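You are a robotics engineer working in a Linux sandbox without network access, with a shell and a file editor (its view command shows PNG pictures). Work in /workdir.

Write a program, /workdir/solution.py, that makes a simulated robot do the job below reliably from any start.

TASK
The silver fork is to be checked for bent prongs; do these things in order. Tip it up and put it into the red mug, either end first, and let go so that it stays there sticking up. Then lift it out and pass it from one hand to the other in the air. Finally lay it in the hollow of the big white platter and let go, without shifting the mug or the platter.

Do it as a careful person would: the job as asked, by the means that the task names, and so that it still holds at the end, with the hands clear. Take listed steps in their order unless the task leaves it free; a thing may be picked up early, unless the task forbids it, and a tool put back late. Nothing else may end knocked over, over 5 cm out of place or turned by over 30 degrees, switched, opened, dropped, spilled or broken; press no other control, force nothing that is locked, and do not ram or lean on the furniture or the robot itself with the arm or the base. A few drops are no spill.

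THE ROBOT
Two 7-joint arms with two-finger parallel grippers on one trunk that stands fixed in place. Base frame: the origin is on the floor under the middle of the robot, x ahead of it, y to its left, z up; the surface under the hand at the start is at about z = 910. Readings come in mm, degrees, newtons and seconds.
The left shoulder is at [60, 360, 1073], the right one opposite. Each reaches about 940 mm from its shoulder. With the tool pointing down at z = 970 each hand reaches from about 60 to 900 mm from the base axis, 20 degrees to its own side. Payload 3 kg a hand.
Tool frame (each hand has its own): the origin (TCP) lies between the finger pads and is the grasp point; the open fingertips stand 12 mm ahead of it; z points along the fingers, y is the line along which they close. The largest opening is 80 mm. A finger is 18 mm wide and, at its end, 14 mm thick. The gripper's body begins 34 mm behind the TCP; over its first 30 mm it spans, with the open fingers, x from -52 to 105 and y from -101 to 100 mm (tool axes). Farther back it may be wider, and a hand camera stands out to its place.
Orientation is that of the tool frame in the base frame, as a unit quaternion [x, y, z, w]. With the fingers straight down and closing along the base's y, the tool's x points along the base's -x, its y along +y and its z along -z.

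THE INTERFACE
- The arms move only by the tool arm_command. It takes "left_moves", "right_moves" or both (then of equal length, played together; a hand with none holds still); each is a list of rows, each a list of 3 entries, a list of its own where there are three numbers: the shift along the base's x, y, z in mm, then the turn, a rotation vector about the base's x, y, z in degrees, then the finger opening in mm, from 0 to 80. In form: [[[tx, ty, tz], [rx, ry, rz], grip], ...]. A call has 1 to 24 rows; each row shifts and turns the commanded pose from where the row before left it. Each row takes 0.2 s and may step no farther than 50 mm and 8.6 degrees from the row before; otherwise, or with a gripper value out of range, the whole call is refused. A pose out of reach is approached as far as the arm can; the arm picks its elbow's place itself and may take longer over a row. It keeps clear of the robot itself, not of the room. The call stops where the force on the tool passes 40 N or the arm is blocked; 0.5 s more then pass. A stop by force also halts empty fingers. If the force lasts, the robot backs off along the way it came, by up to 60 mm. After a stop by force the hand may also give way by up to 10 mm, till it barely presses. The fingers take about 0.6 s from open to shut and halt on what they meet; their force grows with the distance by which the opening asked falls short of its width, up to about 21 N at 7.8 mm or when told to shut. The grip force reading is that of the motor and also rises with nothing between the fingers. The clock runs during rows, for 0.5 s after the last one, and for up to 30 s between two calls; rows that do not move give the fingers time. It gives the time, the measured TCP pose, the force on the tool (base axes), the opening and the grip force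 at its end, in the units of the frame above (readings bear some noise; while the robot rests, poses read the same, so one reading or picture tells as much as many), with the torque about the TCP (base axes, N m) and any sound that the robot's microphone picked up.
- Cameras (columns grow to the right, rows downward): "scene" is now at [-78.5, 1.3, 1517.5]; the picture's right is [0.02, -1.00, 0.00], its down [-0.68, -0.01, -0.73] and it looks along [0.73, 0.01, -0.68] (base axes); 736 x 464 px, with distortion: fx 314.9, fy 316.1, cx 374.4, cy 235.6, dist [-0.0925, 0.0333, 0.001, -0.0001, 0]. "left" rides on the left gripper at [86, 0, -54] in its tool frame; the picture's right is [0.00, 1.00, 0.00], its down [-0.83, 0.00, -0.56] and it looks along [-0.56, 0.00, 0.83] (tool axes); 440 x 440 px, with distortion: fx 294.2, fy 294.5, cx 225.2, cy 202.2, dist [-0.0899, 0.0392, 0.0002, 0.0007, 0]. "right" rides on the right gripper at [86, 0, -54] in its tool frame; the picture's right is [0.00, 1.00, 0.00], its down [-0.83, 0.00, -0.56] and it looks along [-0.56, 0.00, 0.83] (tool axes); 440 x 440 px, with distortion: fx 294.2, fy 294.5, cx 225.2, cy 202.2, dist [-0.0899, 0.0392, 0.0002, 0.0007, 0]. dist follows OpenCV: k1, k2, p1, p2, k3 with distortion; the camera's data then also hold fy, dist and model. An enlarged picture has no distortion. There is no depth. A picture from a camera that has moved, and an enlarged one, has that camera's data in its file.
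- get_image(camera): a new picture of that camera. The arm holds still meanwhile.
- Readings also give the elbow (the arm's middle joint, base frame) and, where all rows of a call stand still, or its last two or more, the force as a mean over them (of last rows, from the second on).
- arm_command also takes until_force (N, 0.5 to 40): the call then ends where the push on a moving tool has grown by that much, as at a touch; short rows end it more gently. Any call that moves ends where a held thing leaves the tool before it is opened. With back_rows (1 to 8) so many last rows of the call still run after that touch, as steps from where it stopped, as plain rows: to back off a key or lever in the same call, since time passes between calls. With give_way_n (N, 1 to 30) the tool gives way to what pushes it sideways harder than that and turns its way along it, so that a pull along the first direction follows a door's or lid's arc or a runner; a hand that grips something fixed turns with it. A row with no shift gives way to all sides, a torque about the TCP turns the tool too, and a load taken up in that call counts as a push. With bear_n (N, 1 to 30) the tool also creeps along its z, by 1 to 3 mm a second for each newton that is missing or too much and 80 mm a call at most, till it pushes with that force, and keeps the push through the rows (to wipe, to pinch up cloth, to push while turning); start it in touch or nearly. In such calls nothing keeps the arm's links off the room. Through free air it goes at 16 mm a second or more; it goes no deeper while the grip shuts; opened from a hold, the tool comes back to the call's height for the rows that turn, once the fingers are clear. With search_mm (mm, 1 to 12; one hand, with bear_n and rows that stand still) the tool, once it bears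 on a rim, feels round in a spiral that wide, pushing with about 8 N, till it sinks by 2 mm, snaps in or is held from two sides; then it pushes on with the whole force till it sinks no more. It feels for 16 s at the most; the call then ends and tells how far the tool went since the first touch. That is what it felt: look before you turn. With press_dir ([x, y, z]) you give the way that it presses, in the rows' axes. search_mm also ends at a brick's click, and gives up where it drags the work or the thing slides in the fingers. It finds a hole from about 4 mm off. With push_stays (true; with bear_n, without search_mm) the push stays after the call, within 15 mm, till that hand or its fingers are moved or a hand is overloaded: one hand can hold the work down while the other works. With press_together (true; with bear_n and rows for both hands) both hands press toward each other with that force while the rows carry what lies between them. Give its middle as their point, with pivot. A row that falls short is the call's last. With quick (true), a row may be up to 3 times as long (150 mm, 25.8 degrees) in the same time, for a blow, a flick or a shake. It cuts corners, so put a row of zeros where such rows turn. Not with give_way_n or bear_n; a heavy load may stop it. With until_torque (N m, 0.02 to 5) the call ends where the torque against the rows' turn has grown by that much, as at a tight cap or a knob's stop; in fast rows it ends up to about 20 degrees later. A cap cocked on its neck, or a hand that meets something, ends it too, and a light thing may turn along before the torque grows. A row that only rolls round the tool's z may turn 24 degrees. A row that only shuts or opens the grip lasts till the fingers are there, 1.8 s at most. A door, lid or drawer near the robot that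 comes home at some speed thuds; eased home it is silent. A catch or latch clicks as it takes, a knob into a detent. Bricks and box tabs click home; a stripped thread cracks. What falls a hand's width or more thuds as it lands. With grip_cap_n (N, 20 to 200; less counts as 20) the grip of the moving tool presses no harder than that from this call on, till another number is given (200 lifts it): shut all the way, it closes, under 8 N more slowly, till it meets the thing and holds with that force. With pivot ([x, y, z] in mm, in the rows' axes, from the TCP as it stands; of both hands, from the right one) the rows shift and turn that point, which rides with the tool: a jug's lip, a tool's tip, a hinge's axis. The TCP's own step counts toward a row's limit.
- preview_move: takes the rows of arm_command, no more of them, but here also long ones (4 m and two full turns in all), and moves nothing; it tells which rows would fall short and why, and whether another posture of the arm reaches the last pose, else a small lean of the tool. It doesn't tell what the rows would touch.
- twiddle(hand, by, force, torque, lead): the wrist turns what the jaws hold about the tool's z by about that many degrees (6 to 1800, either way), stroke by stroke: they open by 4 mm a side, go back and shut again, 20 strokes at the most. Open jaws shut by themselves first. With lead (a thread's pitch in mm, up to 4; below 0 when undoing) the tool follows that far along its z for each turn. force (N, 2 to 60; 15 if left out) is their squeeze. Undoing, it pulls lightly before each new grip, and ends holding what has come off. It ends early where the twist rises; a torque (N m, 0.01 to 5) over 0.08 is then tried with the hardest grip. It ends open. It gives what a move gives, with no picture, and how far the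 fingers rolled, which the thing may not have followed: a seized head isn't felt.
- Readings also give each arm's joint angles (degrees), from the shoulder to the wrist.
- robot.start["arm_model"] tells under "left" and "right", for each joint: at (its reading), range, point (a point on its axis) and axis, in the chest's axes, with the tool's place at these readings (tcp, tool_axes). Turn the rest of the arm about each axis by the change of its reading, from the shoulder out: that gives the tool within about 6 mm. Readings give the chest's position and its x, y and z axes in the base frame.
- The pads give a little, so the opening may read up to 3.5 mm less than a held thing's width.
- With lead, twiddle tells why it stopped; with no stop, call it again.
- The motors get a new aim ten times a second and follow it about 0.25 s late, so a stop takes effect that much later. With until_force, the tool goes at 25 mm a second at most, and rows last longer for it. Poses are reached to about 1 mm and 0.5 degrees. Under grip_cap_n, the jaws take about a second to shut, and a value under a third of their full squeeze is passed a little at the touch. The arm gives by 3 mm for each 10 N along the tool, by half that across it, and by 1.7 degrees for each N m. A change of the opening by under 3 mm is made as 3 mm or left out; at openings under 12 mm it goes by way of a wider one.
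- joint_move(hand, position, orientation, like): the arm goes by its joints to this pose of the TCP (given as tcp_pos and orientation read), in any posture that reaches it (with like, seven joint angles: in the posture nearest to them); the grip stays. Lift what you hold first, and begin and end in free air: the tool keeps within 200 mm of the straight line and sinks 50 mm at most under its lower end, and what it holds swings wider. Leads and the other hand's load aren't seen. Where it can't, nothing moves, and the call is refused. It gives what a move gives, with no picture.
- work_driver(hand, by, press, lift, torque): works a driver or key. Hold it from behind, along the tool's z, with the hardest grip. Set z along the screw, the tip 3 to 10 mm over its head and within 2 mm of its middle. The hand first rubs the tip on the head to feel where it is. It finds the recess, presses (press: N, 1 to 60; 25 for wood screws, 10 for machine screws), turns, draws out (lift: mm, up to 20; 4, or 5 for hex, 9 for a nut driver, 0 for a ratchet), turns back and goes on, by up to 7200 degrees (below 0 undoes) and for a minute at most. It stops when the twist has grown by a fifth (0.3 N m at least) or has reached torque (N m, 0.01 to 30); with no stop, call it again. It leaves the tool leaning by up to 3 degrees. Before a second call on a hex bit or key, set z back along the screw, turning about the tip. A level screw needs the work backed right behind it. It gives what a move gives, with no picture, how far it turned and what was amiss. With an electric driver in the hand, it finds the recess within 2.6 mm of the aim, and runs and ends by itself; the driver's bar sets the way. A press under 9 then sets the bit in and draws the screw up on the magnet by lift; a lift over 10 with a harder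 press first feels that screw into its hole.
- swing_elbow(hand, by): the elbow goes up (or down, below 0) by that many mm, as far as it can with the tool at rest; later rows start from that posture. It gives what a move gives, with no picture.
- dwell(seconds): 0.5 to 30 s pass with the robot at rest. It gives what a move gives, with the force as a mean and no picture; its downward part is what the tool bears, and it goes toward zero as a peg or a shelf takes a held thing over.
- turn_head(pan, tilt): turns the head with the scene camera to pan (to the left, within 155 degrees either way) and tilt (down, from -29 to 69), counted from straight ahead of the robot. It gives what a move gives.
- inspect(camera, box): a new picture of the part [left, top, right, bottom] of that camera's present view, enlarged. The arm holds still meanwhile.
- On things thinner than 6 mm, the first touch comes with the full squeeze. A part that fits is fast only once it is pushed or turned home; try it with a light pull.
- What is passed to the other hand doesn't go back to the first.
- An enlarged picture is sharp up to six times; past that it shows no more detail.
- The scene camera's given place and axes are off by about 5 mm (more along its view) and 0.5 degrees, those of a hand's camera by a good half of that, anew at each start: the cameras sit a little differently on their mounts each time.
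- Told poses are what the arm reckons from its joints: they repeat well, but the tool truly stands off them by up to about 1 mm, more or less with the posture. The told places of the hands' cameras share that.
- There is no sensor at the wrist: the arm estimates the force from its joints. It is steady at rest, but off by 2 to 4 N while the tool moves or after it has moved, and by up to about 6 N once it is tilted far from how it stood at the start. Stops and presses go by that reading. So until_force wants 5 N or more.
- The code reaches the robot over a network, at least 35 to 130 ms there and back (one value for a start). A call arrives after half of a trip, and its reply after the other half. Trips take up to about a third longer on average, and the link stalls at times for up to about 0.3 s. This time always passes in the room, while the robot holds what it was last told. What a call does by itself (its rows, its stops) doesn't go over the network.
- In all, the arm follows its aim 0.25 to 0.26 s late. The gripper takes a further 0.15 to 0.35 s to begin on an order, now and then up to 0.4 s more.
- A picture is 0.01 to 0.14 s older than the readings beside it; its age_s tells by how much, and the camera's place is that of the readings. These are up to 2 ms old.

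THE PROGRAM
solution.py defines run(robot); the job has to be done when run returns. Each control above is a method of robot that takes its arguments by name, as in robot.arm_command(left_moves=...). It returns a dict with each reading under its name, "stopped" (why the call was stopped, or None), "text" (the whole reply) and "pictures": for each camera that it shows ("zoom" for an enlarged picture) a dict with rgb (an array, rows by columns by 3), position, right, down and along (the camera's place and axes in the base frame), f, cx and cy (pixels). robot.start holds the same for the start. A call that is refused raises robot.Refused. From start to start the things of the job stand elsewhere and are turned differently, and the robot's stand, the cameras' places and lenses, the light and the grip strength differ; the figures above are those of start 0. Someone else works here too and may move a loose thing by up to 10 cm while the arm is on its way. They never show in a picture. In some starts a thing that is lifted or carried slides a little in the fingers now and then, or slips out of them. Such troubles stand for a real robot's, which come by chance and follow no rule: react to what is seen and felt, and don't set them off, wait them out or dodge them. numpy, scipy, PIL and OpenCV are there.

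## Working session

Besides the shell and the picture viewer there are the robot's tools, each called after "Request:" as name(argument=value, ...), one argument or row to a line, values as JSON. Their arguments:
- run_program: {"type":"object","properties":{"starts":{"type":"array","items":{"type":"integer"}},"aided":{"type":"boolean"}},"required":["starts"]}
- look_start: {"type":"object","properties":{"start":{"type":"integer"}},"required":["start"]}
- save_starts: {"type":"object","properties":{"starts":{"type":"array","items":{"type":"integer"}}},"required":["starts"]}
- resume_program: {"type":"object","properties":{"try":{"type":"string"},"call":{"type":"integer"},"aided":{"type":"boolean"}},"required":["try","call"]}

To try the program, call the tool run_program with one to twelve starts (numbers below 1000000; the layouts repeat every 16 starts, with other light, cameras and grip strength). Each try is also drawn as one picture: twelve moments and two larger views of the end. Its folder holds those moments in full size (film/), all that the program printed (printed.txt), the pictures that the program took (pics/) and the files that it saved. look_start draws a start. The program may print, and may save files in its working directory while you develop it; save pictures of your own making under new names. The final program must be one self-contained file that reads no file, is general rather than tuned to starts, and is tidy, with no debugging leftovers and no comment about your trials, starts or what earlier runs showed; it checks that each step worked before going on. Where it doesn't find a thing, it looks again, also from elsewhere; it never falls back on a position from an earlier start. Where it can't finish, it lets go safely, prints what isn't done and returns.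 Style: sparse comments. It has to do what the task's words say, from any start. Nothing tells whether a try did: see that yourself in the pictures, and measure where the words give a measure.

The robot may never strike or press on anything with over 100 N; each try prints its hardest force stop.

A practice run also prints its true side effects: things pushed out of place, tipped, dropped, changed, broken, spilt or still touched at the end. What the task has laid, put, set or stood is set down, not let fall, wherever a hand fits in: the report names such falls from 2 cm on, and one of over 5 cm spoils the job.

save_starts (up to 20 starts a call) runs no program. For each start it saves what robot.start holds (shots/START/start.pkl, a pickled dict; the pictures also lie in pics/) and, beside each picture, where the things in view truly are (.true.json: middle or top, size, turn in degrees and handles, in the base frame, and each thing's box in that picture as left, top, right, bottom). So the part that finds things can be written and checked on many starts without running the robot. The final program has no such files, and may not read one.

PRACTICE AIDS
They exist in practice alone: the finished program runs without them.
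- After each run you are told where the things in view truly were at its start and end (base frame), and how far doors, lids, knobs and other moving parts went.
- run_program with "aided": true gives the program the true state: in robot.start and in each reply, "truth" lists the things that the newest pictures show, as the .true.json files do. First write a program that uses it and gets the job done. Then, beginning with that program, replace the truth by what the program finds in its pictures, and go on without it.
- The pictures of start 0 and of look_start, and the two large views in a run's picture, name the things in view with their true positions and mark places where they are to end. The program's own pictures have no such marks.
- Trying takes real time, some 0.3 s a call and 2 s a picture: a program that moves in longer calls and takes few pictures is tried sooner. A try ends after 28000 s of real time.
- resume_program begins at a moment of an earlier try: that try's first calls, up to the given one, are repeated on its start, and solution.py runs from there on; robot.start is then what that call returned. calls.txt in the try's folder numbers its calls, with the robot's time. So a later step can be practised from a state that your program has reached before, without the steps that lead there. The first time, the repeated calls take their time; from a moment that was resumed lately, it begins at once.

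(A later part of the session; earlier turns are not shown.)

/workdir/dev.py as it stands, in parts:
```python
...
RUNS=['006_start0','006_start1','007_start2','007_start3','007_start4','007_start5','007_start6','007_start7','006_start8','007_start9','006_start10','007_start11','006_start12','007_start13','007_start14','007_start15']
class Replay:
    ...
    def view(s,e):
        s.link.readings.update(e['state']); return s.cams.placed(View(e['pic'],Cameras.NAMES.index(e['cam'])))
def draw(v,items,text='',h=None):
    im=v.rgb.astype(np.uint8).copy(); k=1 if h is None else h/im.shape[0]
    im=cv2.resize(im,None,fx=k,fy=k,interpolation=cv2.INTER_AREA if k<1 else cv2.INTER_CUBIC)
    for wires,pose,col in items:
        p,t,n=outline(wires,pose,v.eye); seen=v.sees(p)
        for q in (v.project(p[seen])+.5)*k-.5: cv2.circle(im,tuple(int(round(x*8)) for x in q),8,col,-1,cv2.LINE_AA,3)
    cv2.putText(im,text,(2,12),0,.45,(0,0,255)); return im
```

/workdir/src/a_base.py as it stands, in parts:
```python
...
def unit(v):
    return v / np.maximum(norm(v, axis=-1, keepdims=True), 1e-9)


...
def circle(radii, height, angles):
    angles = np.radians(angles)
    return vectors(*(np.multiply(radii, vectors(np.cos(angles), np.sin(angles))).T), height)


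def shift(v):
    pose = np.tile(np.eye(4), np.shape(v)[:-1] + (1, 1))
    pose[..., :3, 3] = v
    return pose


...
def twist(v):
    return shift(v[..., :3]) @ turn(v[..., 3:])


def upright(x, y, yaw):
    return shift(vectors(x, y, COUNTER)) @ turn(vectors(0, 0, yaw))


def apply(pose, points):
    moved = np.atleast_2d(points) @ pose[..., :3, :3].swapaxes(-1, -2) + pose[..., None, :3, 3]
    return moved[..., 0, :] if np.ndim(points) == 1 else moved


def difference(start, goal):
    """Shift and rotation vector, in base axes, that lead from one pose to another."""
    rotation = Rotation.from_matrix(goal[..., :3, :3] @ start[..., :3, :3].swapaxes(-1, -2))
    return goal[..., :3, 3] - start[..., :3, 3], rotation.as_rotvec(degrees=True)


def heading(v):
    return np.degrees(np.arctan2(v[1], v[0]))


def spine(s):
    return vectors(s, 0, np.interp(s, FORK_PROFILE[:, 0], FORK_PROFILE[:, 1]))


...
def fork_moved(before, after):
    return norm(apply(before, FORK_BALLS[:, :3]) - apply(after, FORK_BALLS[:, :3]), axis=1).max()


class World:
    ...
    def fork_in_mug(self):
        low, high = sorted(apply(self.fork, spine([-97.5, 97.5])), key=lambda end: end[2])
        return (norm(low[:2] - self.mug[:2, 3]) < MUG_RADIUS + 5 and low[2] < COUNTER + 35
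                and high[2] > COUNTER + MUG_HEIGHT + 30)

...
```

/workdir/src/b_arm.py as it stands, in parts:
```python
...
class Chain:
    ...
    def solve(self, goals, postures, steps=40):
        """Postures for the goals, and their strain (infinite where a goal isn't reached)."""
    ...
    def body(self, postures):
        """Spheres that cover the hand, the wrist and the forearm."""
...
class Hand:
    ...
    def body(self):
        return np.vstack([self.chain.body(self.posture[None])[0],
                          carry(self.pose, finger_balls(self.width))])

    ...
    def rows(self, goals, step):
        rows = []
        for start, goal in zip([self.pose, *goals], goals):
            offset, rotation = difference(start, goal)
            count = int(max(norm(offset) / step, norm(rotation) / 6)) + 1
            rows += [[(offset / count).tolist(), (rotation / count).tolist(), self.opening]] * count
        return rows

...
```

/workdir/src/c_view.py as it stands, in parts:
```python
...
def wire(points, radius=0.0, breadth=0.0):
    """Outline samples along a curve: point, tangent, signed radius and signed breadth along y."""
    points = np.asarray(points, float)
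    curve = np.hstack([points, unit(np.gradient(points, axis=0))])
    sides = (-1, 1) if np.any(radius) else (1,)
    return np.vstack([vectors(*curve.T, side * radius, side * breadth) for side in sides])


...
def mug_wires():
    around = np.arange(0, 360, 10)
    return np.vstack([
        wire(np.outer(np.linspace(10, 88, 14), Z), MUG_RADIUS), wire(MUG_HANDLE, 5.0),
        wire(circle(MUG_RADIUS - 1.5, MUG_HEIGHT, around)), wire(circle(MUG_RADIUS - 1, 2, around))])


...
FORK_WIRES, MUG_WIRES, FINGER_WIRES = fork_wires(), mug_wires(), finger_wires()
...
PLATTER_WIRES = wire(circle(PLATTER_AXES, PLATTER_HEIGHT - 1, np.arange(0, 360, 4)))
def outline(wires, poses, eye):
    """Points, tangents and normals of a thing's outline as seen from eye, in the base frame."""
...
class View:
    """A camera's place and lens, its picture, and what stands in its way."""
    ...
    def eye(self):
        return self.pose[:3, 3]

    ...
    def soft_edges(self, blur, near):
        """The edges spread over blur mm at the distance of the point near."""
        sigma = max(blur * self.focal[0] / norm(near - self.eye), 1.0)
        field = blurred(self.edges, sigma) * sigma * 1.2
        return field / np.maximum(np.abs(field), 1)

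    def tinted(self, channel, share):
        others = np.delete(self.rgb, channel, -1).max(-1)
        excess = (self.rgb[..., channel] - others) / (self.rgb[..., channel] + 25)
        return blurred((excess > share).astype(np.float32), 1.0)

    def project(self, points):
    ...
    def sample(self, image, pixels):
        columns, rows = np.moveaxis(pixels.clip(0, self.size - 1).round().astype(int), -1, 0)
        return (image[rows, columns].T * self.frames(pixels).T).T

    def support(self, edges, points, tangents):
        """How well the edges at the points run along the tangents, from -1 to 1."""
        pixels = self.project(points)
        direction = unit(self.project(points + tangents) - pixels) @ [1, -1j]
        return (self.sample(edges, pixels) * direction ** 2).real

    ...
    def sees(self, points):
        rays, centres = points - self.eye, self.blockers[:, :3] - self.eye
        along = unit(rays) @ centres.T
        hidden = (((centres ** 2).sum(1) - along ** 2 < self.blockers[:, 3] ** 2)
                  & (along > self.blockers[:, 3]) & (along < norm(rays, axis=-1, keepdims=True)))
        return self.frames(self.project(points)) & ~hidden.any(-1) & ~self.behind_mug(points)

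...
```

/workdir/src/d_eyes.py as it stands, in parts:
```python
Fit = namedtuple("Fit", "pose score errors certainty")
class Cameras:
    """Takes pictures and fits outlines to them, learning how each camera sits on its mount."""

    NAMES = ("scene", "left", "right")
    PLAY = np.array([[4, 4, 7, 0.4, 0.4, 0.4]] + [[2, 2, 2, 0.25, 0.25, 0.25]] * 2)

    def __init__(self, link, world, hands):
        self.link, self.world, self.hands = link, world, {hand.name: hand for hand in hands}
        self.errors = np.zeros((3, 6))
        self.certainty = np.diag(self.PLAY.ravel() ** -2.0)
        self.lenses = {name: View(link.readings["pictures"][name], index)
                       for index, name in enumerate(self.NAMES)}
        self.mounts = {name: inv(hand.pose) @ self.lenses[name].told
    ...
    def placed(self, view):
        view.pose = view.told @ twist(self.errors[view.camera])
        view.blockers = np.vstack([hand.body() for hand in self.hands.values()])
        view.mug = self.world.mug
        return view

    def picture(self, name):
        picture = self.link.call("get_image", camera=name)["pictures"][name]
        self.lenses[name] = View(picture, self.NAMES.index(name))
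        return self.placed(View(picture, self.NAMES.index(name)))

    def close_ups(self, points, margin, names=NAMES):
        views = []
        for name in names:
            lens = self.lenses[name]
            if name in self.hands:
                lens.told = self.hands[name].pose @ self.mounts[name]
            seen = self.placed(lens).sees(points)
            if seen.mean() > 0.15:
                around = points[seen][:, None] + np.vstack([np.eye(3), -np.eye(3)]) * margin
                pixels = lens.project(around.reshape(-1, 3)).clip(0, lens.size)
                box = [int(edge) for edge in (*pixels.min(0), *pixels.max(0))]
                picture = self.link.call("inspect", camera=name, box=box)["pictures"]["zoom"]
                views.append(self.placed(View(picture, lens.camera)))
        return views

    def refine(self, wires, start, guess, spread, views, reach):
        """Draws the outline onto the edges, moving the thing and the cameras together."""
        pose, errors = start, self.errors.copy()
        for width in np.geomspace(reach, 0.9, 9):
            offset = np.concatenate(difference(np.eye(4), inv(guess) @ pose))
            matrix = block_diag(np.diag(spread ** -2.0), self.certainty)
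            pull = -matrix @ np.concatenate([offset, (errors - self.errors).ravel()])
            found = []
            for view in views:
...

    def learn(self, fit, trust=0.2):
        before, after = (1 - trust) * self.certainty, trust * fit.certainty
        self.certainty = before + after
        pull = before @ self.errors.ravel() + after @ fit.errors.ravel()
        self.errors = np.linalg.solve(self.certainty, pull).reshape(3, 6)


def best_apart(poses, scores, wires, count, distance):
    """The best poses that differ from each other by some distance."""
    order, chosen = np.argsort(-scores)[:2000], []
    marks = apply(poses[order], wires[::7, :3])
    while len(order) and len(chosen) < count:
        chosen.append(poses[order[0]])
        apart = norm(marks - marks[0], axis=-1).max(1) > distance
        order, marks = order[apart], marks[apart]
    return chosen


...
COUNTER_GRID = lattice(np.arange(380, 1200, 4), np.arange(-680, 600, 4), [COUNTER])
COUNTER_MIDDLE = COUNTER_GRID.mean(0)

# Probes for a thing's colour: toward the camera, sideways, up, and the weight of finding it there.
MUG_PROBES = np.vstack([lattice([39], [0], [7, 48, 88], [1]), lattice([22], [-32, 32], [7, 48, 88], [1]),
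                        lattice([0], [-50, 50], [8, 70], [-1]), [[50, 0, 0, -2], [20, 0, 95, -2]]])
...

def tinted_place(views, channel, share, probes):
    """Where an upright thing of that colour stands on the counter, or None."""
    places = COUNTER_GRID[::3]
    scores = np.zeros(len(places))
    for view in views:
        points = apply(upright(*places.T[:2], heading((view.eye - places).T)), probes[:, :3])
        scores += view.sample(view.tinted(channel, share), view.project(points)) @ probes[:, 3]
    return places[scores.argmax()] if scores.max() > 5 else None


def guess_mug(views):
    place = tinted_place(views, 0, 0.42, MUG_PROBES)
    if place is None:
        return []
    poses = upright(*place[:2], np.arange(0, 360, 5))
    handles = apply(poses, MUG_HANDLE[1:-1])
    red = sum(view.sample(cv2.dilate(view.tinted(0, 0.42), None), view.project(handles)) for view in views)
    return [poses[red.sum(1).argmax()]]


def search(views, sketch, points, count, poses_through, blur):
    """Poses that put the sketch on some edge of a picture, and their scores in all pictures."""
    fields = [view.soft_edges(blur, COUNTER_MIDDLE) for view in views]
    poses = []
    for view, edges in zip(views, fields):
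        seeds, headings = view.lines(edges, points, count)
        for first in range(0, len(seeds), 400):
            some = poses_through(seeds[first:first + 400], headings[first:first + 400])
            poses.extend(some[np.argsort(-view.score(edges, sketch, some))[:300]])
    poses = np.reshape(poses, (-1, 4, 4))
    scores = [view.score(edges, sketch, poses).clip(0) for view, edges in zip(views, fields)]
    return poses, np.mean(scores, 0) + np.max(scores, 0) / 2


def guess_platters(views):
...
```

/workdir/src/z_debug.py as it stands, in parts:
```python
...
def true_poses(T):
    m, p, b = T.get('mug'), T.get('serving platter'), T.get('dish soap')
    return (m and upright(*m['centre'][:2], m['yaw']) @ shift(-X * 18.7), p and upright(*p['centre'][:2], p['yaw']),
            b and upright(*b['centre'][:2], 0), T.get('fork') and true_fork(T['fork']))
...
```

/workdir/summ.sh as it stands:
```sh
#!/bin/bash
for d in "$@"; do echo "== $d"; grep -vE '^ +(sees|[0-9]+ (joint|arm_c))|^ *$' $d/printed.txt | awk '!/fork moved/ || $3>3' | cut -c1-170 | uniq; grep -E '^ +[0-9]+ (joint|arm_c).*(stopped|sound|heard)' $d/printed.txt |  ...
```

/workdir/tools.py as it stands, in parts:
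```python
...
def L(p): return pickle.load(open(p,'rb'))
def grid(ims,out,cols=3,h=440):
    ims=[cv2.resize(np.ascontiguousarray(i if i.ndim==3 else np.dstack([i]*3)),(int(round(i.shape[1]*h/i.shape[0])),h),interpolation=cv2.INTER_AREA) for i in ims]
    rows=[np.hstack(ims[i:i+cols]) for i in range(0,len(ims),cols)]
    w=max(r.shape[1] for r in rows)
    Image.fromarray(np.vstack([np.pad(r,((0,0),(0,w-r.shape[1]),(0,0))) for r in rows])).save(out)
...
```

View /workdir/tmp/v.png

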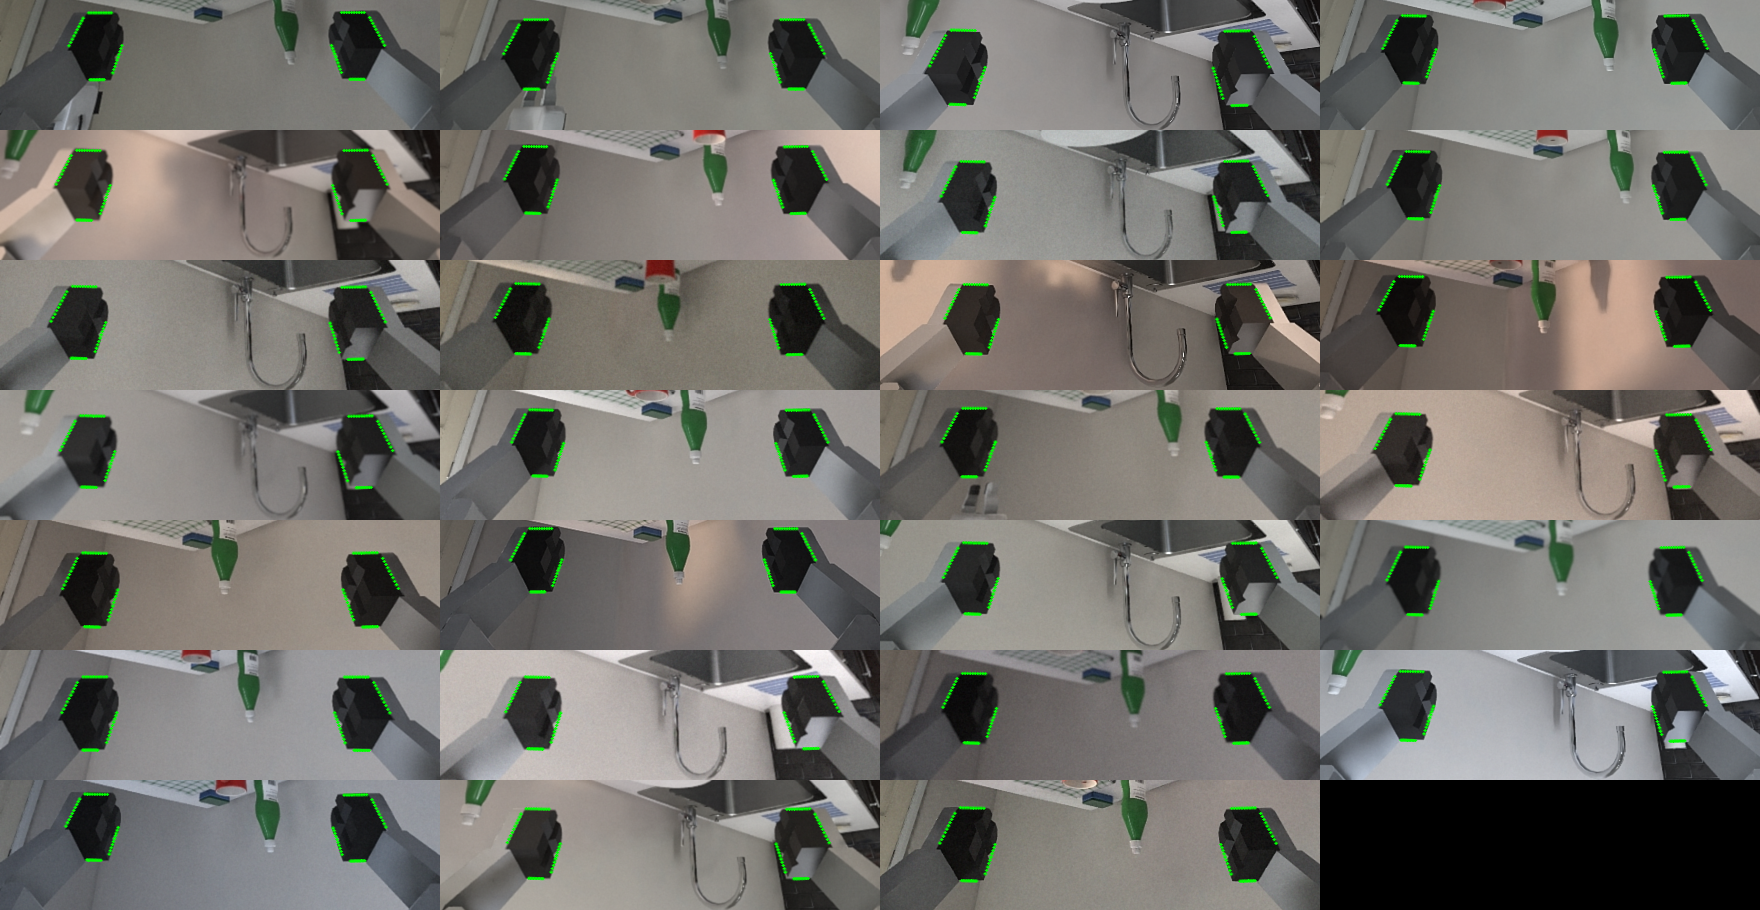

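```bash
cd /workdir && cat > tmp/a.py <<'E'
from dev import *
ims=[]
for run in ('007_start2','007_start4','007_start7'):
    R=Replay(run)
    G=[e for e in R.log if e['tag'].get('name')=='mug']
    m,p,b,f=true_poses(G[-1]['truth']); R.w.mug=m
    vs=[R.view(e) for e in G]
    fm=R.cams.refine(MUG_WIRES,m,m,np.full(6,.1),vs,4)
    for v in vs[:2]: ims.append(draw(v,[(MUG_WIRES,m,(0,255,0))],h=300))
    e=[e for e in R.groups[1] if e['zoom']][0]; v=R.view(e)
    im=v.rgb.astype(np.uint8).copy(); im[v.tinted(1,.2)>.5]=(0,255,0); im[v.tinted(0,.42)>.5]=(255,0,0)
    P=apply(upright(*b[:2,3],heading(v.eye-b[:3,3])),BOTTLE_PROBES[:,:3])
    for q in v.project(P): cv2.circle(im,tuple(map(int,q)),2,(0,0,255),-1)
    ims.append(im)
grid(ims,'tmp/v.png',3,300)
E
./py tmp/a.py
```

```text
(no output)
```

View /workdir/tmp/v.png

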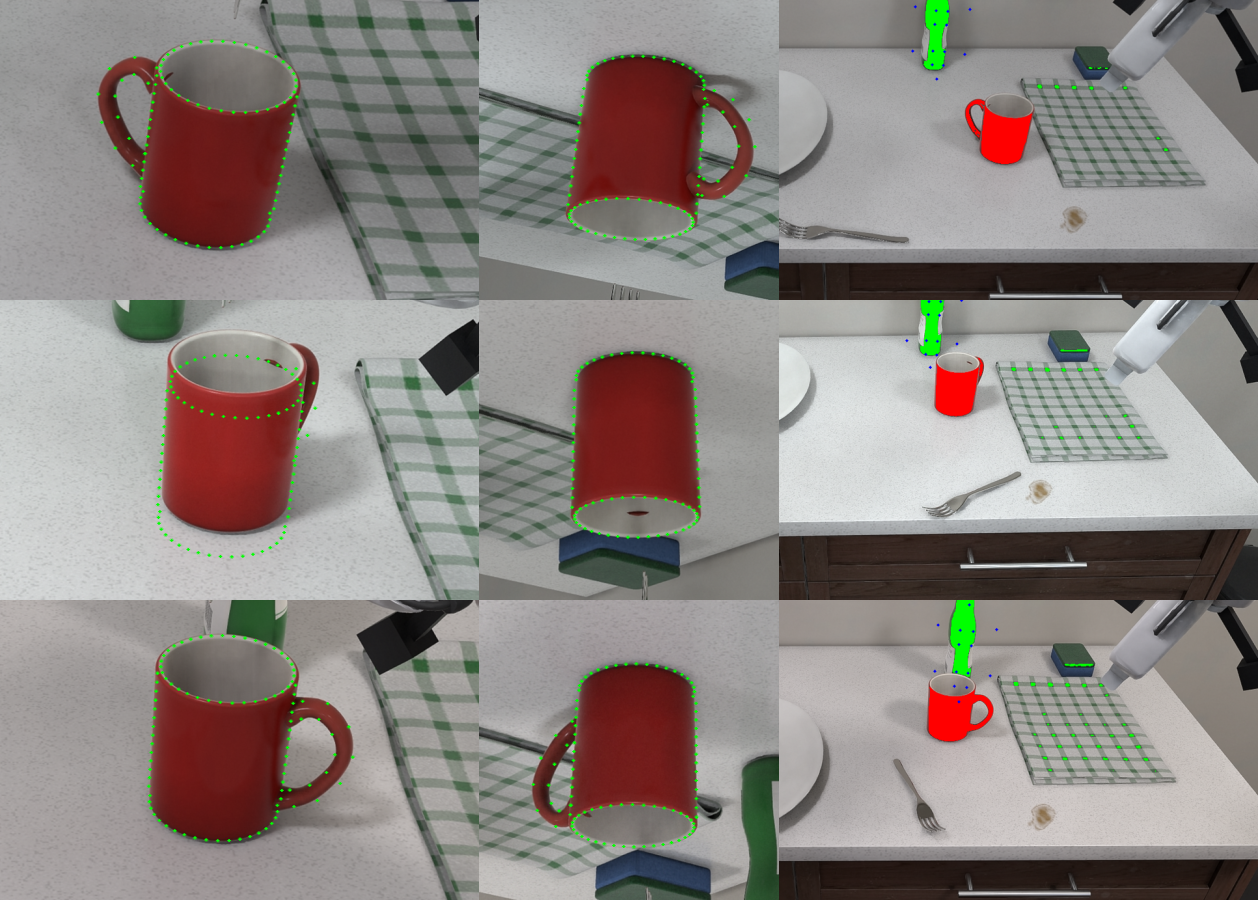

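```bash
cd /workdir && ./py - <<'E'
s=open('src/d_eyes.py').read()
s=s.replace("[[4, 4, 7, 0.4, 0.4, 0.4]] + [[2, 2, 2, 0.25, 0.25, 0.25]] * 2","[[4, 4, 7, 0.45, 0.45, 0.45]] + [[1.7, 1.7, 2.5, 0.25, 0.25, 0.25]] * 2")
a=s.index("    def refine("); b=s.index("    def learn(")
s=s[:a]+'''    def refine(self, wires, pose, errors, guess, spread, views, reach):
        """Draws the outline onto the edges, moving the thing and the cameras together."""
        prior, steps = block_diag(np.diag(spread ** -2.0), self.certainty), np.linspace(-2, 2, 25)
        for width in np.geomspace(reach, 0.8, 8):
            offset = np.concatenate([*difference(np.eye(4), inv(guess) @ pose), *(errors - self.errors)])
            matrix, pull, found = prior.copy(), -prior @ offset, []
            for view in views:
                view.pose = view.told @ twist(errors[view.camera])
                points, tangents, normals = outline(wires, pose, view.eye)
                seen = view.sees(points)
                points, tangents, normals = points[seen], tangents[seen], normals[seen]
                stride = steps * max(width, norm(pose[:3, 3] - view.eye) / view.focal[0])
                trials = points[:, None] + stride[:, None] * normals[:, None]
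                votes = view.support(view.edges, trials, tangents[:, None]).clip(0) ** 3
                votes *= np.exp(-steps ** 2 / 2)
                slopes = np.zeros((len(points), 4, 6))
                for index, frame, sign in ((0, pose, 1), (view.camera + 1, view.pose, -1)):
                    levers = np.radians(np.cross(points - frame[:3, 3], normals))
                    slopes[:, index] = sign * np.hstack(np.array([normals, levers]) @ frame[:3, :3])
                slopes = slopes.reshape(-1, 24)
                weighted = slopes.T * votes.max(1) / 3
                matrix += weighted @ slopes
                pull += weighted @ (votes @ stride / (votes.sum(1) + 1e-6))
                found.extend(votes.max(1))
            change = np.linalg.solve(matrix, pull)
            pose, errors = pose @ twist(change[:6]), errors + change[6:].reshape(3, 6)
        score = np.sum(found) / (len(found) + 20) - offset @ prior @ offset / 600
        return Fit(pose, score, errors, inv(inv(matrix)[6:, 6:]))

    def fit(self, wires, guess, spread, views, pivot=np.zeros(3), blur=2.5):
        """The best pose within spread (shifts, then turns about pivot, in the thing's axes)."""
        def rough_scores(view, poses):
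            seen = wires[view.sees(apply(guess, wires[:, :3]))][::3]
            points, tangents, _ = outline(seen, poses, view.eye)
            edges = view.soft_edges(blur, guess[:3, 3])
            return view.support(edges, points, tangents).sum(1) * 3 / len(wires)

        def refined(pose, errors):
            return self.refine(wires, pose, errors, guess, spread, views, blur)

        spread, random = np.array(spread, float), np.random.default_rng(0)
        wires, guess = wires - np.pad(pivot, (0, 5)), guess @ shift(pivot)
        draws = random.normal(size=(1500, 6))
        poses = guess @ twist(draws * spread)
        scores = sum(rough_scores(self.placed(view), poses) for view in views) - (draws ** 2).sum(1) / 200
        starts = [guess, *best_apart(poses, scores, wires, 5, 2 * blur)]
        fit = best_fit(refined(start, self.errors) for start in starts)

        # Each camera may sit too far off for that to have drawn it in.
        errors, scatter = fit.errors.copy(), 2 * inv(self.certainty) + np.diag(self.PLAY.ravel() / 3) ** 2
        draws = random.multivariate_normal(self.errors.ravel(), scatter, 800).reshape(-1, 3, 6)
        for camera in {view.camera for view in views}:
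            scores = sum(rough_scores(view, self.placed(view).pose @ inv(view.told @ twist(draws[:, camera]))
                                      @ fit.pose) for view in views if view.camera == camera)
            errors[camera] = draws[scores.argmax(), camera]
        fit = best_fit([fit, refined(fit.pose, errors)])
        return fit._replace(pose=fit.pose @ shift(-pivot))

'''+s[b:]
s=s.replace('''def best_apart(''','''def best_fit(fits):
    return max(fits, key=lambda fit: fit.score, default=Fit(None, 0.0, None, None))


def best_apart(''')
a=s.index("def guess_mug("); b=s.index("def search(")
s=s[:a]+'''def with_handle_found(views, mug):
    """The mug turned so that its handle covers the red seen beside its body."""
    poses = upright(*mug[:2, 3], np.arange(0, 360, 5))
    handles = apply(poses, MUG_HANDLE[1:-1])
    scores = np.zeros(len(poses))
    for view in views:
        sideways = unit(np.cross(Z, view.eye - mug[:3, 3]))
        beside = np.abs((handles - mug[:3, 3]) @ sideways) > MUG_RADIUS + 1
        red = view.sample(view.tinted(*RED), view.project(handles))
        scores += ((red - np.where(beside, 0.4, 1)) * view.sees(handles)).sum(1)
    return poses[(scores + np.roll(scores, 1) + np.roll(scores, -1)).argmax()]


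'''+s[b:]
s=s.replace("def tinted_place(views, channel, share, probes):","def tinted_place(views, tint, probes):").replace("view.tinted(channel, share)","view.tinted(*tint)")
s=s.replace("return places[scores.argmax()] if scores.max() > 5 else None","return shift(places[scores.argmax()]) if scores.max() > 5 else None")
s=s.replace("COUNTER_MIDDLE = COUNTER_GRID.mean(0)\n","COUNTER_MIDDLE = COUNTER_GRID.mean(0)\nRED, GREEN = (0, 0.42), (1, 0.2)\n")
open('src/d_eyes.py','w').write(s)
s=open('src/c_view.py').read()
s=s.replace("MUG_RADIUS), wire(MUG_HANDLE, 5.0),","MUG_RADIUS),")
open('src/c_view.py','w').write(s)
E
cat > tmp/tr.py <<'E'
from dev import *
from multiprocessing import Pool
LY,ST,HE=[4,3,1.5,3,1.5,3],[6,5,5,10,6,6],[4,.7,3,5,7,1.5]
def err(a,b,half=False,s=None):
    p=np.eye(4) if s is None else shift(spine(s))
    d=inv(b@p)@a@p; r=difference(np.eye(4),d)[1]
    if half: r[2]=(r[2]+90)%180-90
    return np.r_[d[:3,3],r]
def go(run):
    R=Replay(run); rows=[]; ims=[]; rng=np.random.default_rng(1); C=R.cams
    for e in R.log[:3]:
        if e['cam']!='scene':
            v=R.view(e); h=R.hs[e['cam']]
            f=C.fit(FINGER_WIRES,h.pose,[.1]*6,[v],blur=1.0); rows.append((run,0,'finger',1,f.score,f.errors[v.camera],0,0)); C.learn(f,.5)
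    for n,G in R.groups.items():
        tg=G[0]['tag']; m,p,b,f=true_poses(G[-1]['truth']); t=time.time(); neg=0
        if tg['name']=='survey': G=[e for e in G if e['zoom'] or e['cam']!='scene' or run<'007']
        views=[R.view(e) for e in G]
        if tg['name'] in('survey','mug'):
            g=tinted_place(views,RED,MUG_PROBES); R.w.mug=g
            fm=C.fit(MUG_WIRES,g,[7,7,.3,.1,.1,.1],views,blur=3); C.learn(fm); R.w.mug=fm.pose; R.w.mug=with_handle_found([C.placed(v) for v in views],fm.pose)
            rows.append((run,n,'mug',len(views),fm.score,err(R.w.mug,m),0,time.time()-t))
        if tg['name'] in('survey','platter') and p is not None:
            fps=sorted([C.fit(PLATTER_WIRES,g,[7,7,.3,.1,.1,4],views,blur=4) for g in (guess_platters([C.placed(v) for v in views]) if tg['name']=='survey' else [p,shift(X*50)@p])],key=lambda f:-f.score)
            C.learn(fps[0]); R.w.platter=fps[0].pose
            rows.append((run,n,'platter',len(views),fps[0].score,err(fps[0].pose,p,1),fps[1].score,time.time()-t))
        if tg['name']=='fork':
            R.w.fork=pr=tg['prior']
            if tg['holder']:
                kind,sp='held',HE; s=apply(inv(pr),R.hs[tg['holder']].pose[:3,3])[0]
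            elif R.w.fork_in_mug(): kind,sp,s='stand',ST,-30
            else: kind,sp,s='lying',LY,0
            if fork_moved(pr,f)>30: continue
            pv=spine(s); g=pr@shift(pv)@twist(rng.normal(size=6)*sp*.7)@shift(-pv)
            ff=C.fit(FORK_WIRES,g,sp,views,pv); dt=time.time()-t
            neg=C.fit(FORK_WIRES,f@shift([0,28,0] if kind=='lying' else [0,24,24]),sp,views,pv).score
            if ff.score>.5: C.learn(ff)
            E=err(ff.pose,f,s=-55 if kind=='stand' else s); rows.append((run,n,kind,len(views),ff.score,E,neg,dt))
            if ff.score<.45 or abs(E[:3]).max()>4 or abs(E[4:]).max()>5:
                for v in views:
                    v.pose=v.told@twist(ff.errors[v.camera]); ims.append(draw(v,[(FORK_WIRES,ff.pose,(0,255,0))],f'{run} {n} {ff.score:.2f} {E.round().astype(int)}',h=280))
    return rows,ims,C.errors
if __name__=='__main__':
    res=Pool(2).map(go,RUNS); rows=sum((r[0] for r in res),[]); ims=sum((r[1] for r in res),[])
    import pickle; pickle.dump((rows,ims),open('tmp/tr.pkl','wb'))
    for k in('finger','mug','platter','lying','stand','held'):
        r=[x for x in rows if x[2]==k]; E=np.array([x[5] for x in r])
        print(k,len(r),'score',np.percentile([x[4] for x in r],[0,5,50]).round(2),'neg',np.percentile([x[6] for x in r],[50,95,100]).round(2),'mean',E.mean(0).round(1),'sd',E.std(0).round(1),'max',abs(E).max(0).round(1),'t',np.mean([x[7] for x in r]).round(1))
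    E=np.array([r[2] for r in res]); print(E.mean(0).round(2),E.std(0).round(2),len(ims))
    if ims: grid(ims[:20],'tmp/v.png',5,280)
E
./py - <<'E'
s=open('src/d_eyes.py').read()
s=s.replace('''        view.pose = view.told @ twist(self.errors[view.camera])
        view.blockers = np.vstack([hand.body() for hand in self.hands.values()])
        view.mug = self.world.mug
        return view
''','''        view.pose, view.mug = view.told @ twist(self.errors[view.camera]), self.world.mug
        return view

    def among_arms(self, view):
        view.blockers = np.vstack([hand.body() for hand in self.hands.values()])
        return self.placed(view)
''').replace("return self.placed(View(","return self.among_arms(View(").replace("self.placed(lens)","self.among_arms(lens)").replace("views.append(self.placed(View(","views.append(self.among_arms(View(")
open('src/d_eyes.py','w').write(s)
E
sed -i 's/s.cams.placed(View/s.cams.among_arms(View/' dev.py; sed -i "s/v=R.view(e); h=R.hs\[e\['cam'\]\]$/v=R.view(e); v.blockers=v.blockers[:0]; h=R.hs[e['cam']]/" tmp/tr.py; time ./py tmp/tr.py
```

```text
finger 32 score [0.62 0.66 0.7 ] neg [0. 0. 0.] mean [ 0.1 -0.2 -1.2 -0.   0.   0. ] sd [1.1 1.4 2.1 0.1 0.  0.1] max [2.4 2.8 6.8 0.1 0.1 0.2] t 0.0
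mug 36 score [0.57 0.58 0.68] neg [0. 0. 0.] mean [ 0.9 -0.3  0.   0.   0.  -2.4] sd [ 2.   1.9  0.   0.   0.  57.5] max [  6.4   4.5   0.    0.    0.  176. ] t 1.0
platter 36 score [0.37 0.43 0.58] neg [0.42 0.62 0.63] mean [-0.1 -0.5  0.   0.  -0.  -0.4] sd [1.6 1.7 0.1 0.1 0.1 0.4] max [4.5 4.9 0.4 0.2 0.2 1.1] t 3.0
lying 55 score [0.43 0.49 0.6 ] neg [0.17 0.27 0.32] mean [ 0.3  0.  -0.6 -0.1 -0.1 -0.1] sd [0.7 0.6 0.4 1.2 0.6 0.3] max [1.7 1.4 1.3 3.7 3.2 0.5] t 0.6
stand 45 score [0.36 0.41 0.57] neg [0.25 0.36 0.41] mean [-0.1  0.3 -1.2  2.8 -0.3  0.3] sd [6.3 0.7 1.2 6.8 0.9 1.5] max [19.1  3.3  3.9 19.6  3.2  7.3] t 0.5
held 105 score [0.48 0.54 0.63] neg [0.22 0.35 0.38] mean [ 1.   0.1 -3.2  0.8 -2.6  0. ] sd [1.  0.7 3.4 3.1 2.9 0.3] max [ 3.9  2.6 11.   8.6  7.7  0.9] t 0.7
[[-0.21 -0.81  0.7  -0.18  0.18 -0.03]
 [ 0.19 -0.17 -1.68 -0.19  0.02  0.01]
 [-0.17 -0.14  0.16 -0.03  0.06 -0.06]] [[2.12 2.94 5.9  0.22 0.24 0.35]
 [0.94 1.49 2.28 0.18 0.21 0.16]
 [1.35 1.08 1.49 0.16 0.1  0.15]] 170
real	3m29.871s
user	5m46.011s
sys	0m4.872s
```

```bash
cd /workdir && cat > tmp/a.py <<'E'
from dev import *
rows,ims=L('tmp/tr.pkl')
for r in rows:
    if r[0] in('007_start9',) and r[2] in('held','stand'): print(r[1:4],round(r[4],2),r[5].round(1),round(r[6],2))
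print([(r[0][4:],r[1],r[3],int(r[5][5])) for r in rows if r[2]=='mug' and abs(r[5][5])>20])
print([(r[0],r[1],r[3],round(r[4],2)) for r in rows if r[2] in('stand','lying') and r[4]<.48])
grid(ims[60:75],'tmp/v.png',5,280)
E
./py tmp/a.py
```

```text
(4, 'held', 2) 0.63 [ 1.3 -0.  -1.4  1.2 -0.4 -0.6] 0.05
(5, 'held', 3) 0.56 [ 1.4 -0.1 -2.1  0.3 -0.5 -0.3] 0.22
(7, 'stand', 3) 0.51 [-0.3 -0.4 -2.8 -2.5  0.  -0.4] 0.29
(8, 'stand', 3) 0.54 [ 0.8 -0.2 -2.3  9.5  0.6  0.4] 0.3
(9, 'stand', 3) 0.54 [ 1.  -0.  -2.   0.2  0.7 -0.4] 0.25
(10, 'held', 3) 0.55 [ 1.2 -0.9 -2.6  0.3 -0.8 -0.2] 0.23
(11, 'held', 3) 0.69 [ 1.7 -0.2 -9.4 -2.8 -6.5  0.1] 0.19
(12, 'held', 3) 0.63 [ 2.3  1.2 -9.8  3.3 -7.  -0. ] 0.21
(13, 'held', 3) 0.66 [ 0.5  0.4 -1.8  2.3 -6.3 -0.4] 0.27
(14, 'held', 3) 0.56 [-0.4  0.2 -1.2 -1.3  1.3  0. ] 0.16
[('start0', 13, 1, 176), ('start4', 6, 2, -162), ('start10', 3, 5, -50), ('start10', 8, 5, -50), ('start11', 1, 4, -24), ('start14', 1, 4, -160), ('start14', 6, 2, 174)]
[('006_start0', 4, 3, np.float64(0.43)), ('006_start0', 9, 3, np.float64(0.47)), ('006_start0', 15, 2, np.float64(0.44)), ('007_start5', 7, 3, np.float64(0.45)), ('007_start11', 7, 3, np.float64(0.42)), ('007_start11', 8, 3, np.float64(0.36)), ('007_start11', 9, 3, np.float64(0.38)), ('007_start11', 16, 3, np.float64(0.48)), ('007_start13', 7, 3, np.float64(0.42)), ('007_start13', 8, 3, np.float64(0.47)), ('007_start14', 7, 3, np.float64(0.41)), ('007_start15', 7, 3, np.float64(0.47))]
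```

View /workdir/tmp/v.png

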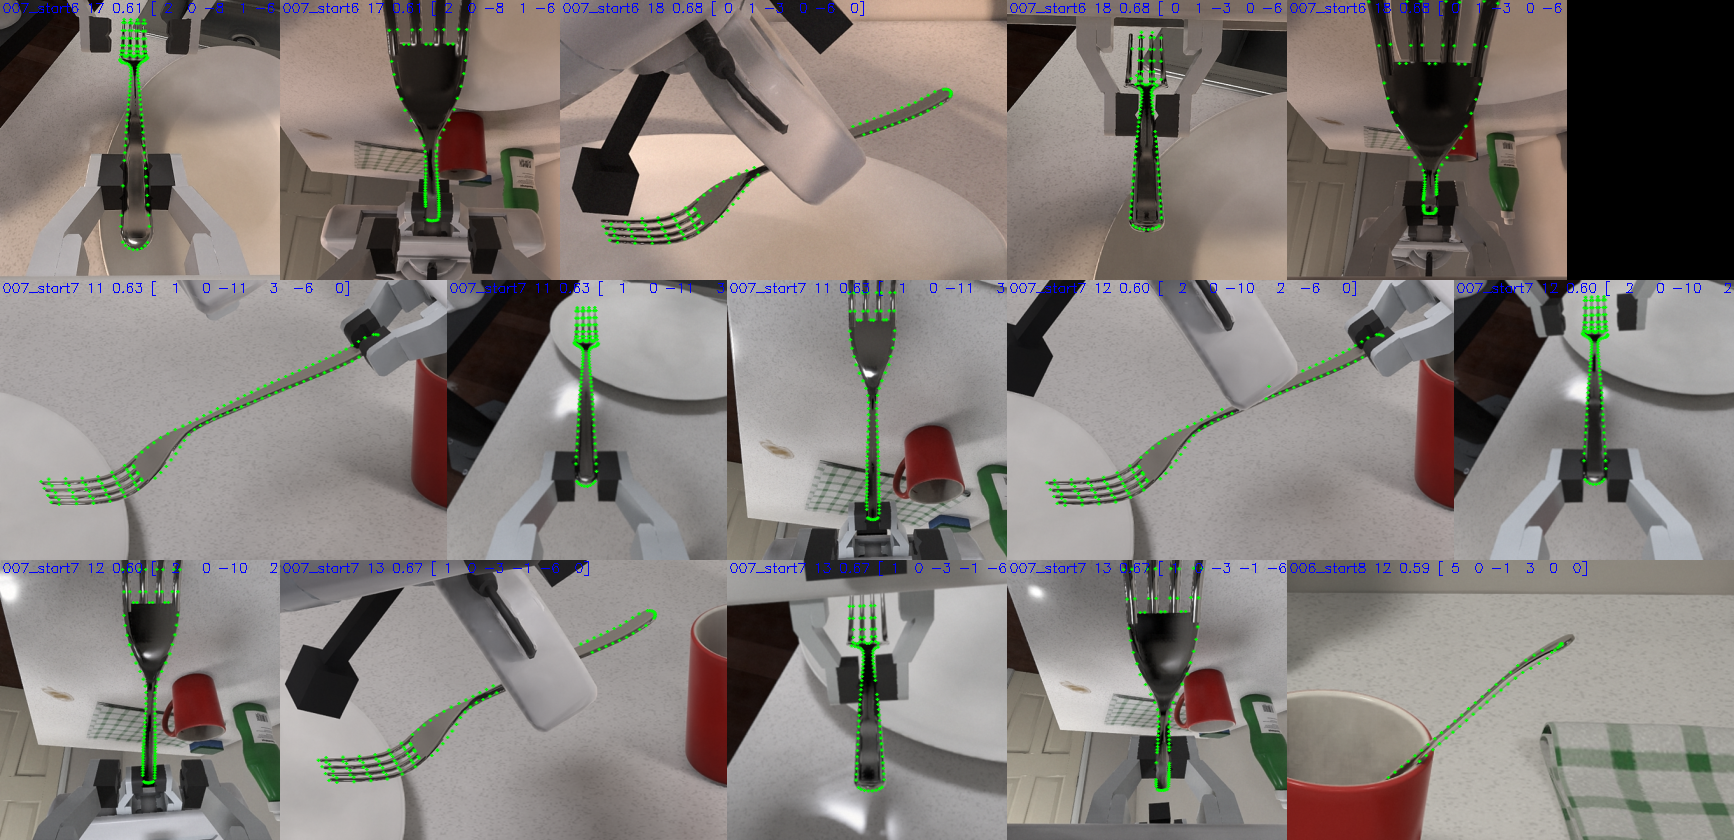

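```bash
cd /workdir && cat > tmp/a.py <<'E'
from dev import *
ims=[]
for run,n in (('007_start14',1),('006_start10',3),('007_start11',1)):
    R=Replay(run); C=R.cams; G=[e for e in R.groups[n] if e['zoom'] or e['cam']!='scene']; views=[R.view(e) for e in G]
    g=tinted_place(views,RED,MUG_PROBES); R.w.mug=g
    fm=C.fit(MUG_WIRES,g,[7,7,.3,.1,.1,.1],views,blur=3); C.learn(fm); R.w.mug=fm.pose; m=with_handle_found([C.placed(v) for v in views],fm.pose)
    for v in views:
        v.rgb[v.tinted(*RED)>.5]=(255,0,0)
        im=np.pad(draw(v,[(MUG_WIRES[::3],m,(0,255,0)),(wire(MUG_HANDLE),m,(0,0,255))]),((300,300),(300,300),(0,0))); x,y=v.project(m[:3,3]+Z*48).astype(int)+300
        ims.append(im[y-60:y+60,x-60:x+60])
grid(ims,'tmp/v.png',6,240)
for run in RUNS:
    print(run[4:],{e['truth']['fork']['foot_top_z'][0] for e in L(f'runs/{run}/log.pkl') if e['tag'].get('name')=='fork' and not e['tag']['holder'] and e['truth']['fork']['tilt']>30},end=' ')
E
./py tmp/a.py
```

```text
start0 {917.0} start1 {917.0} start2 {917.0} start3 set() start4 {917.0} start5 {917.0} start6 {917.0} start7 {917.0} start8 {917.0} start9 {917.0} start10 {908.0} start11 {917.0} start12 {917.0} start13 {917.0} start14 {917.0} start15 {917.0} 
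```

View /workdir/tmp/v.png

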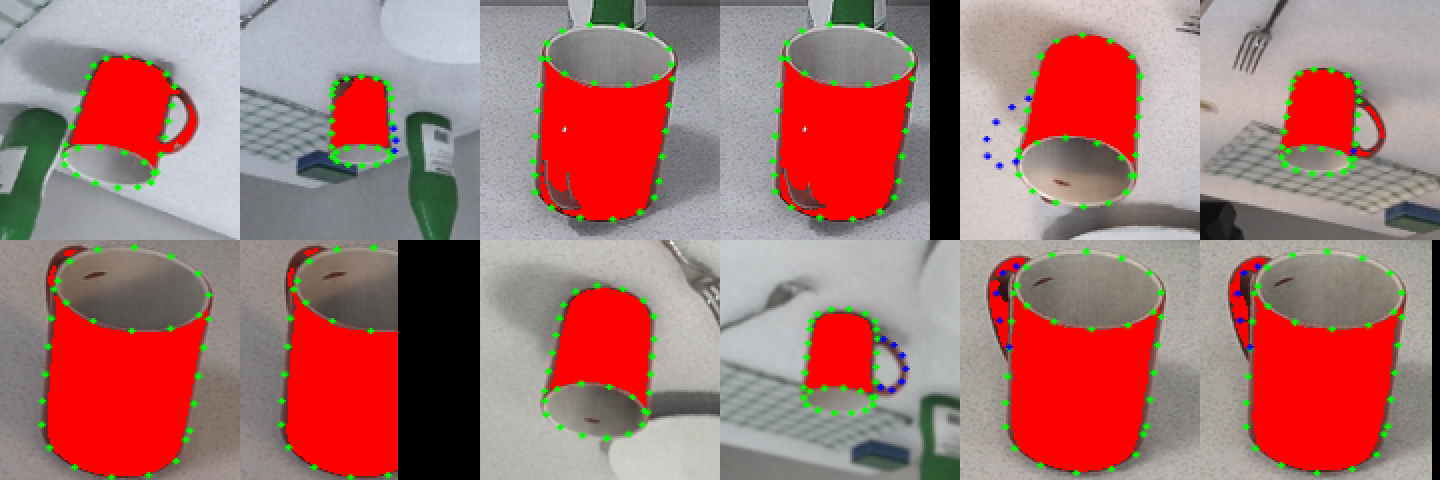

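```bash
cd /workdir && cat > tmp/a.py <<'E'
from dev import *
ims=[]
for run in ('006_start0','006_start10'):
    R=Replay(run)
    for n,G in R.groups.items():
        f=G[-1]['truth']['fork']
        if n<12: print(run,n,G[0]['tag']['name'],G[0]['tag'].get('holder'),f['centre'],f['yaw'],f['tilt'],f['foot_top_z'])
        if n in(4,): ims+=[e['pic']['rgb'] for e in G]
grid(ims,'tmp/v.png',6,220)
for run in RUNS:
    print(run[4:],{e['truth']['fork']['tilt'] for e in L(f'runs/{run}/log.pkl') if e['tag'].get('name')=='fork' and not e['tag']['holder'] and e['truth']['fork']['tilt']>30},end=' ')
E
./py tmp/a.py; echo; ./summ.sh runs/006_start10 | cut -c1-130 | head -30
```

```text
006_start0 1 calib None [866.0, -143.0, 921.0] -8.0 0 [910.0, 932.0]
006_start0 2 calib None [866.0, -143.0, 921.0] -8.0 0 [910.0, 932.0]
006_start0 3 survey None [866.0, -143.0, 921.0] -8.0 0 [910.0, 932.0]
006_start0 4 fork None [866.0, -143.0, 921.0] -8.0 0 [910.0, 932.0]
006_start0 5 fork None [866.0, -143.0, 921.0] -8.0 0 [910.0, 932.0]
006_start0 6 calib None [856.0, -138.0, 921.0] -12.0 0 [910.0, 932.0]
006_start0 7 calib None [856.0, -138.0, 921.0] -12.0 0 [910.0, 932.0]
006_start0 8 survey None [856.0, -138.0, 921.0] -12.0 0 [910.0, 932.0]
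006_start0 9 fork None [856.0, -138.0, 921.0] -12.0 0 [910.0, 932.0]
006_start0 10 fork None [856.0, -138.0, 921.0] -12.0 0 [910.0, 932.0]
006_start0 11 fork right [856.0, -137.0, 1031.0] -12.0 0 [1020.0, 1042.0]
006_start10 1 calib None [580.0, -84.0, 921.0] -83.0 0 [910.0, 932.0]
006_start10 2 calib None [580.0, -84.0, 921.0] -83.0 0 [910.0, 932.0]
006_start10 3 survey None [580.0, -84.0, 921.0] -83.0 0 [910.0, 932.0]
006_start10 4 fork None [580.0, -84.0, 921.0] -83.0 0 [910.0, 932.0]
006_start10 5 fork None [580.0, -84.0, 921.0] -83.0 0 [910.0, 932.0]
006_start10 6 calib None [576.0, -56.0, 921.0] -83.0 0 [910.0, 932.0]
006_start10 7 calib None [576.0, -56.0, 921.0] -83.0 0 [910.0, 932.0]
006_start10 8 survey None [576.0, -56.0, 921.0] -83.0 0 [910.0, 932.0]
006_start10 9 fork None [576.0, -56.0, 921.0] -83.0 0 [910.0, 932.0]
006_start10 10 fork None [576.0, -56.0, 921.0] -83.0 0 [910.0, 932.0]
006_start10 11 fork right [576.0, -57.0, 1030.0] -83.0 0 [1018.0, 1042.0]
start0 {125} start1 {132} start2 {133} start3 set() start4 {133} start5 {132} start6 {133} start7 {119} start8 {133} start9 {132} start10 {61} start11 {132} start12 {133} start13 {133} start14 {133} start15 {132} 
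== runs/006_start10
PLAN right pick up the fork (-42, 55, 180) 0.06 [ 43.  23.  -2.  93. -28.  86. -49.]
the fork slipped out of the right hand
PLAN right pick up the fork (-42, 55, 180) 0.07 [ 45.  26.  -2.  88. -27.  88. -48.]
PLAN right stand the fork in the mug (120, 180, 24) 1.16 [   6.   20.    8.   80.   24.   89. -109.]
   fork moved 16.8 in fork frame [-0.6 -1.3 -4.3] [-6.9  7.1  0.2]
   fork moved 7.3 in fork frame [ 6.1 -0.1  0.4] [-3.4  1.4 -1.4]
PLAN right lift the fork out (-74, 0, 180) 1.02 [ 34.  16.  -2.  89. -26.  79. -84.]
PASS [ 660.   50. 1059.] [ 0.    0.9  -0.44] [(-8, 128, 0)] 1.48 [ 17.  18.   1. 103.  75.  62.  67.] 40.51676611483112
PLAN left take the fork () 0.17 [  6.  13.   2. 107.  70.  71.  65.]
   fork moved 6.3 in fork frame [-0.2  0.6  1. ] [1.8 3.1 0.8]
PLAN left lay the fork in the platter (0, 180) 0.42 [17. 46. -9. 66. 48. 60. 93.]
   fork moved 14.5 in fork frame [ 1.7  0.  -0.1] [-0.  -8.3  0.9]
cpu 24 pics 66
   23 arm_c right t 20.6 [574.6, -43.4, 1033.6] F [-0.5, -1.3, -0.1] w 0.0 | fork [576.0, -56.0, 921.0] -83.0 0 stopped in row 7 (
```

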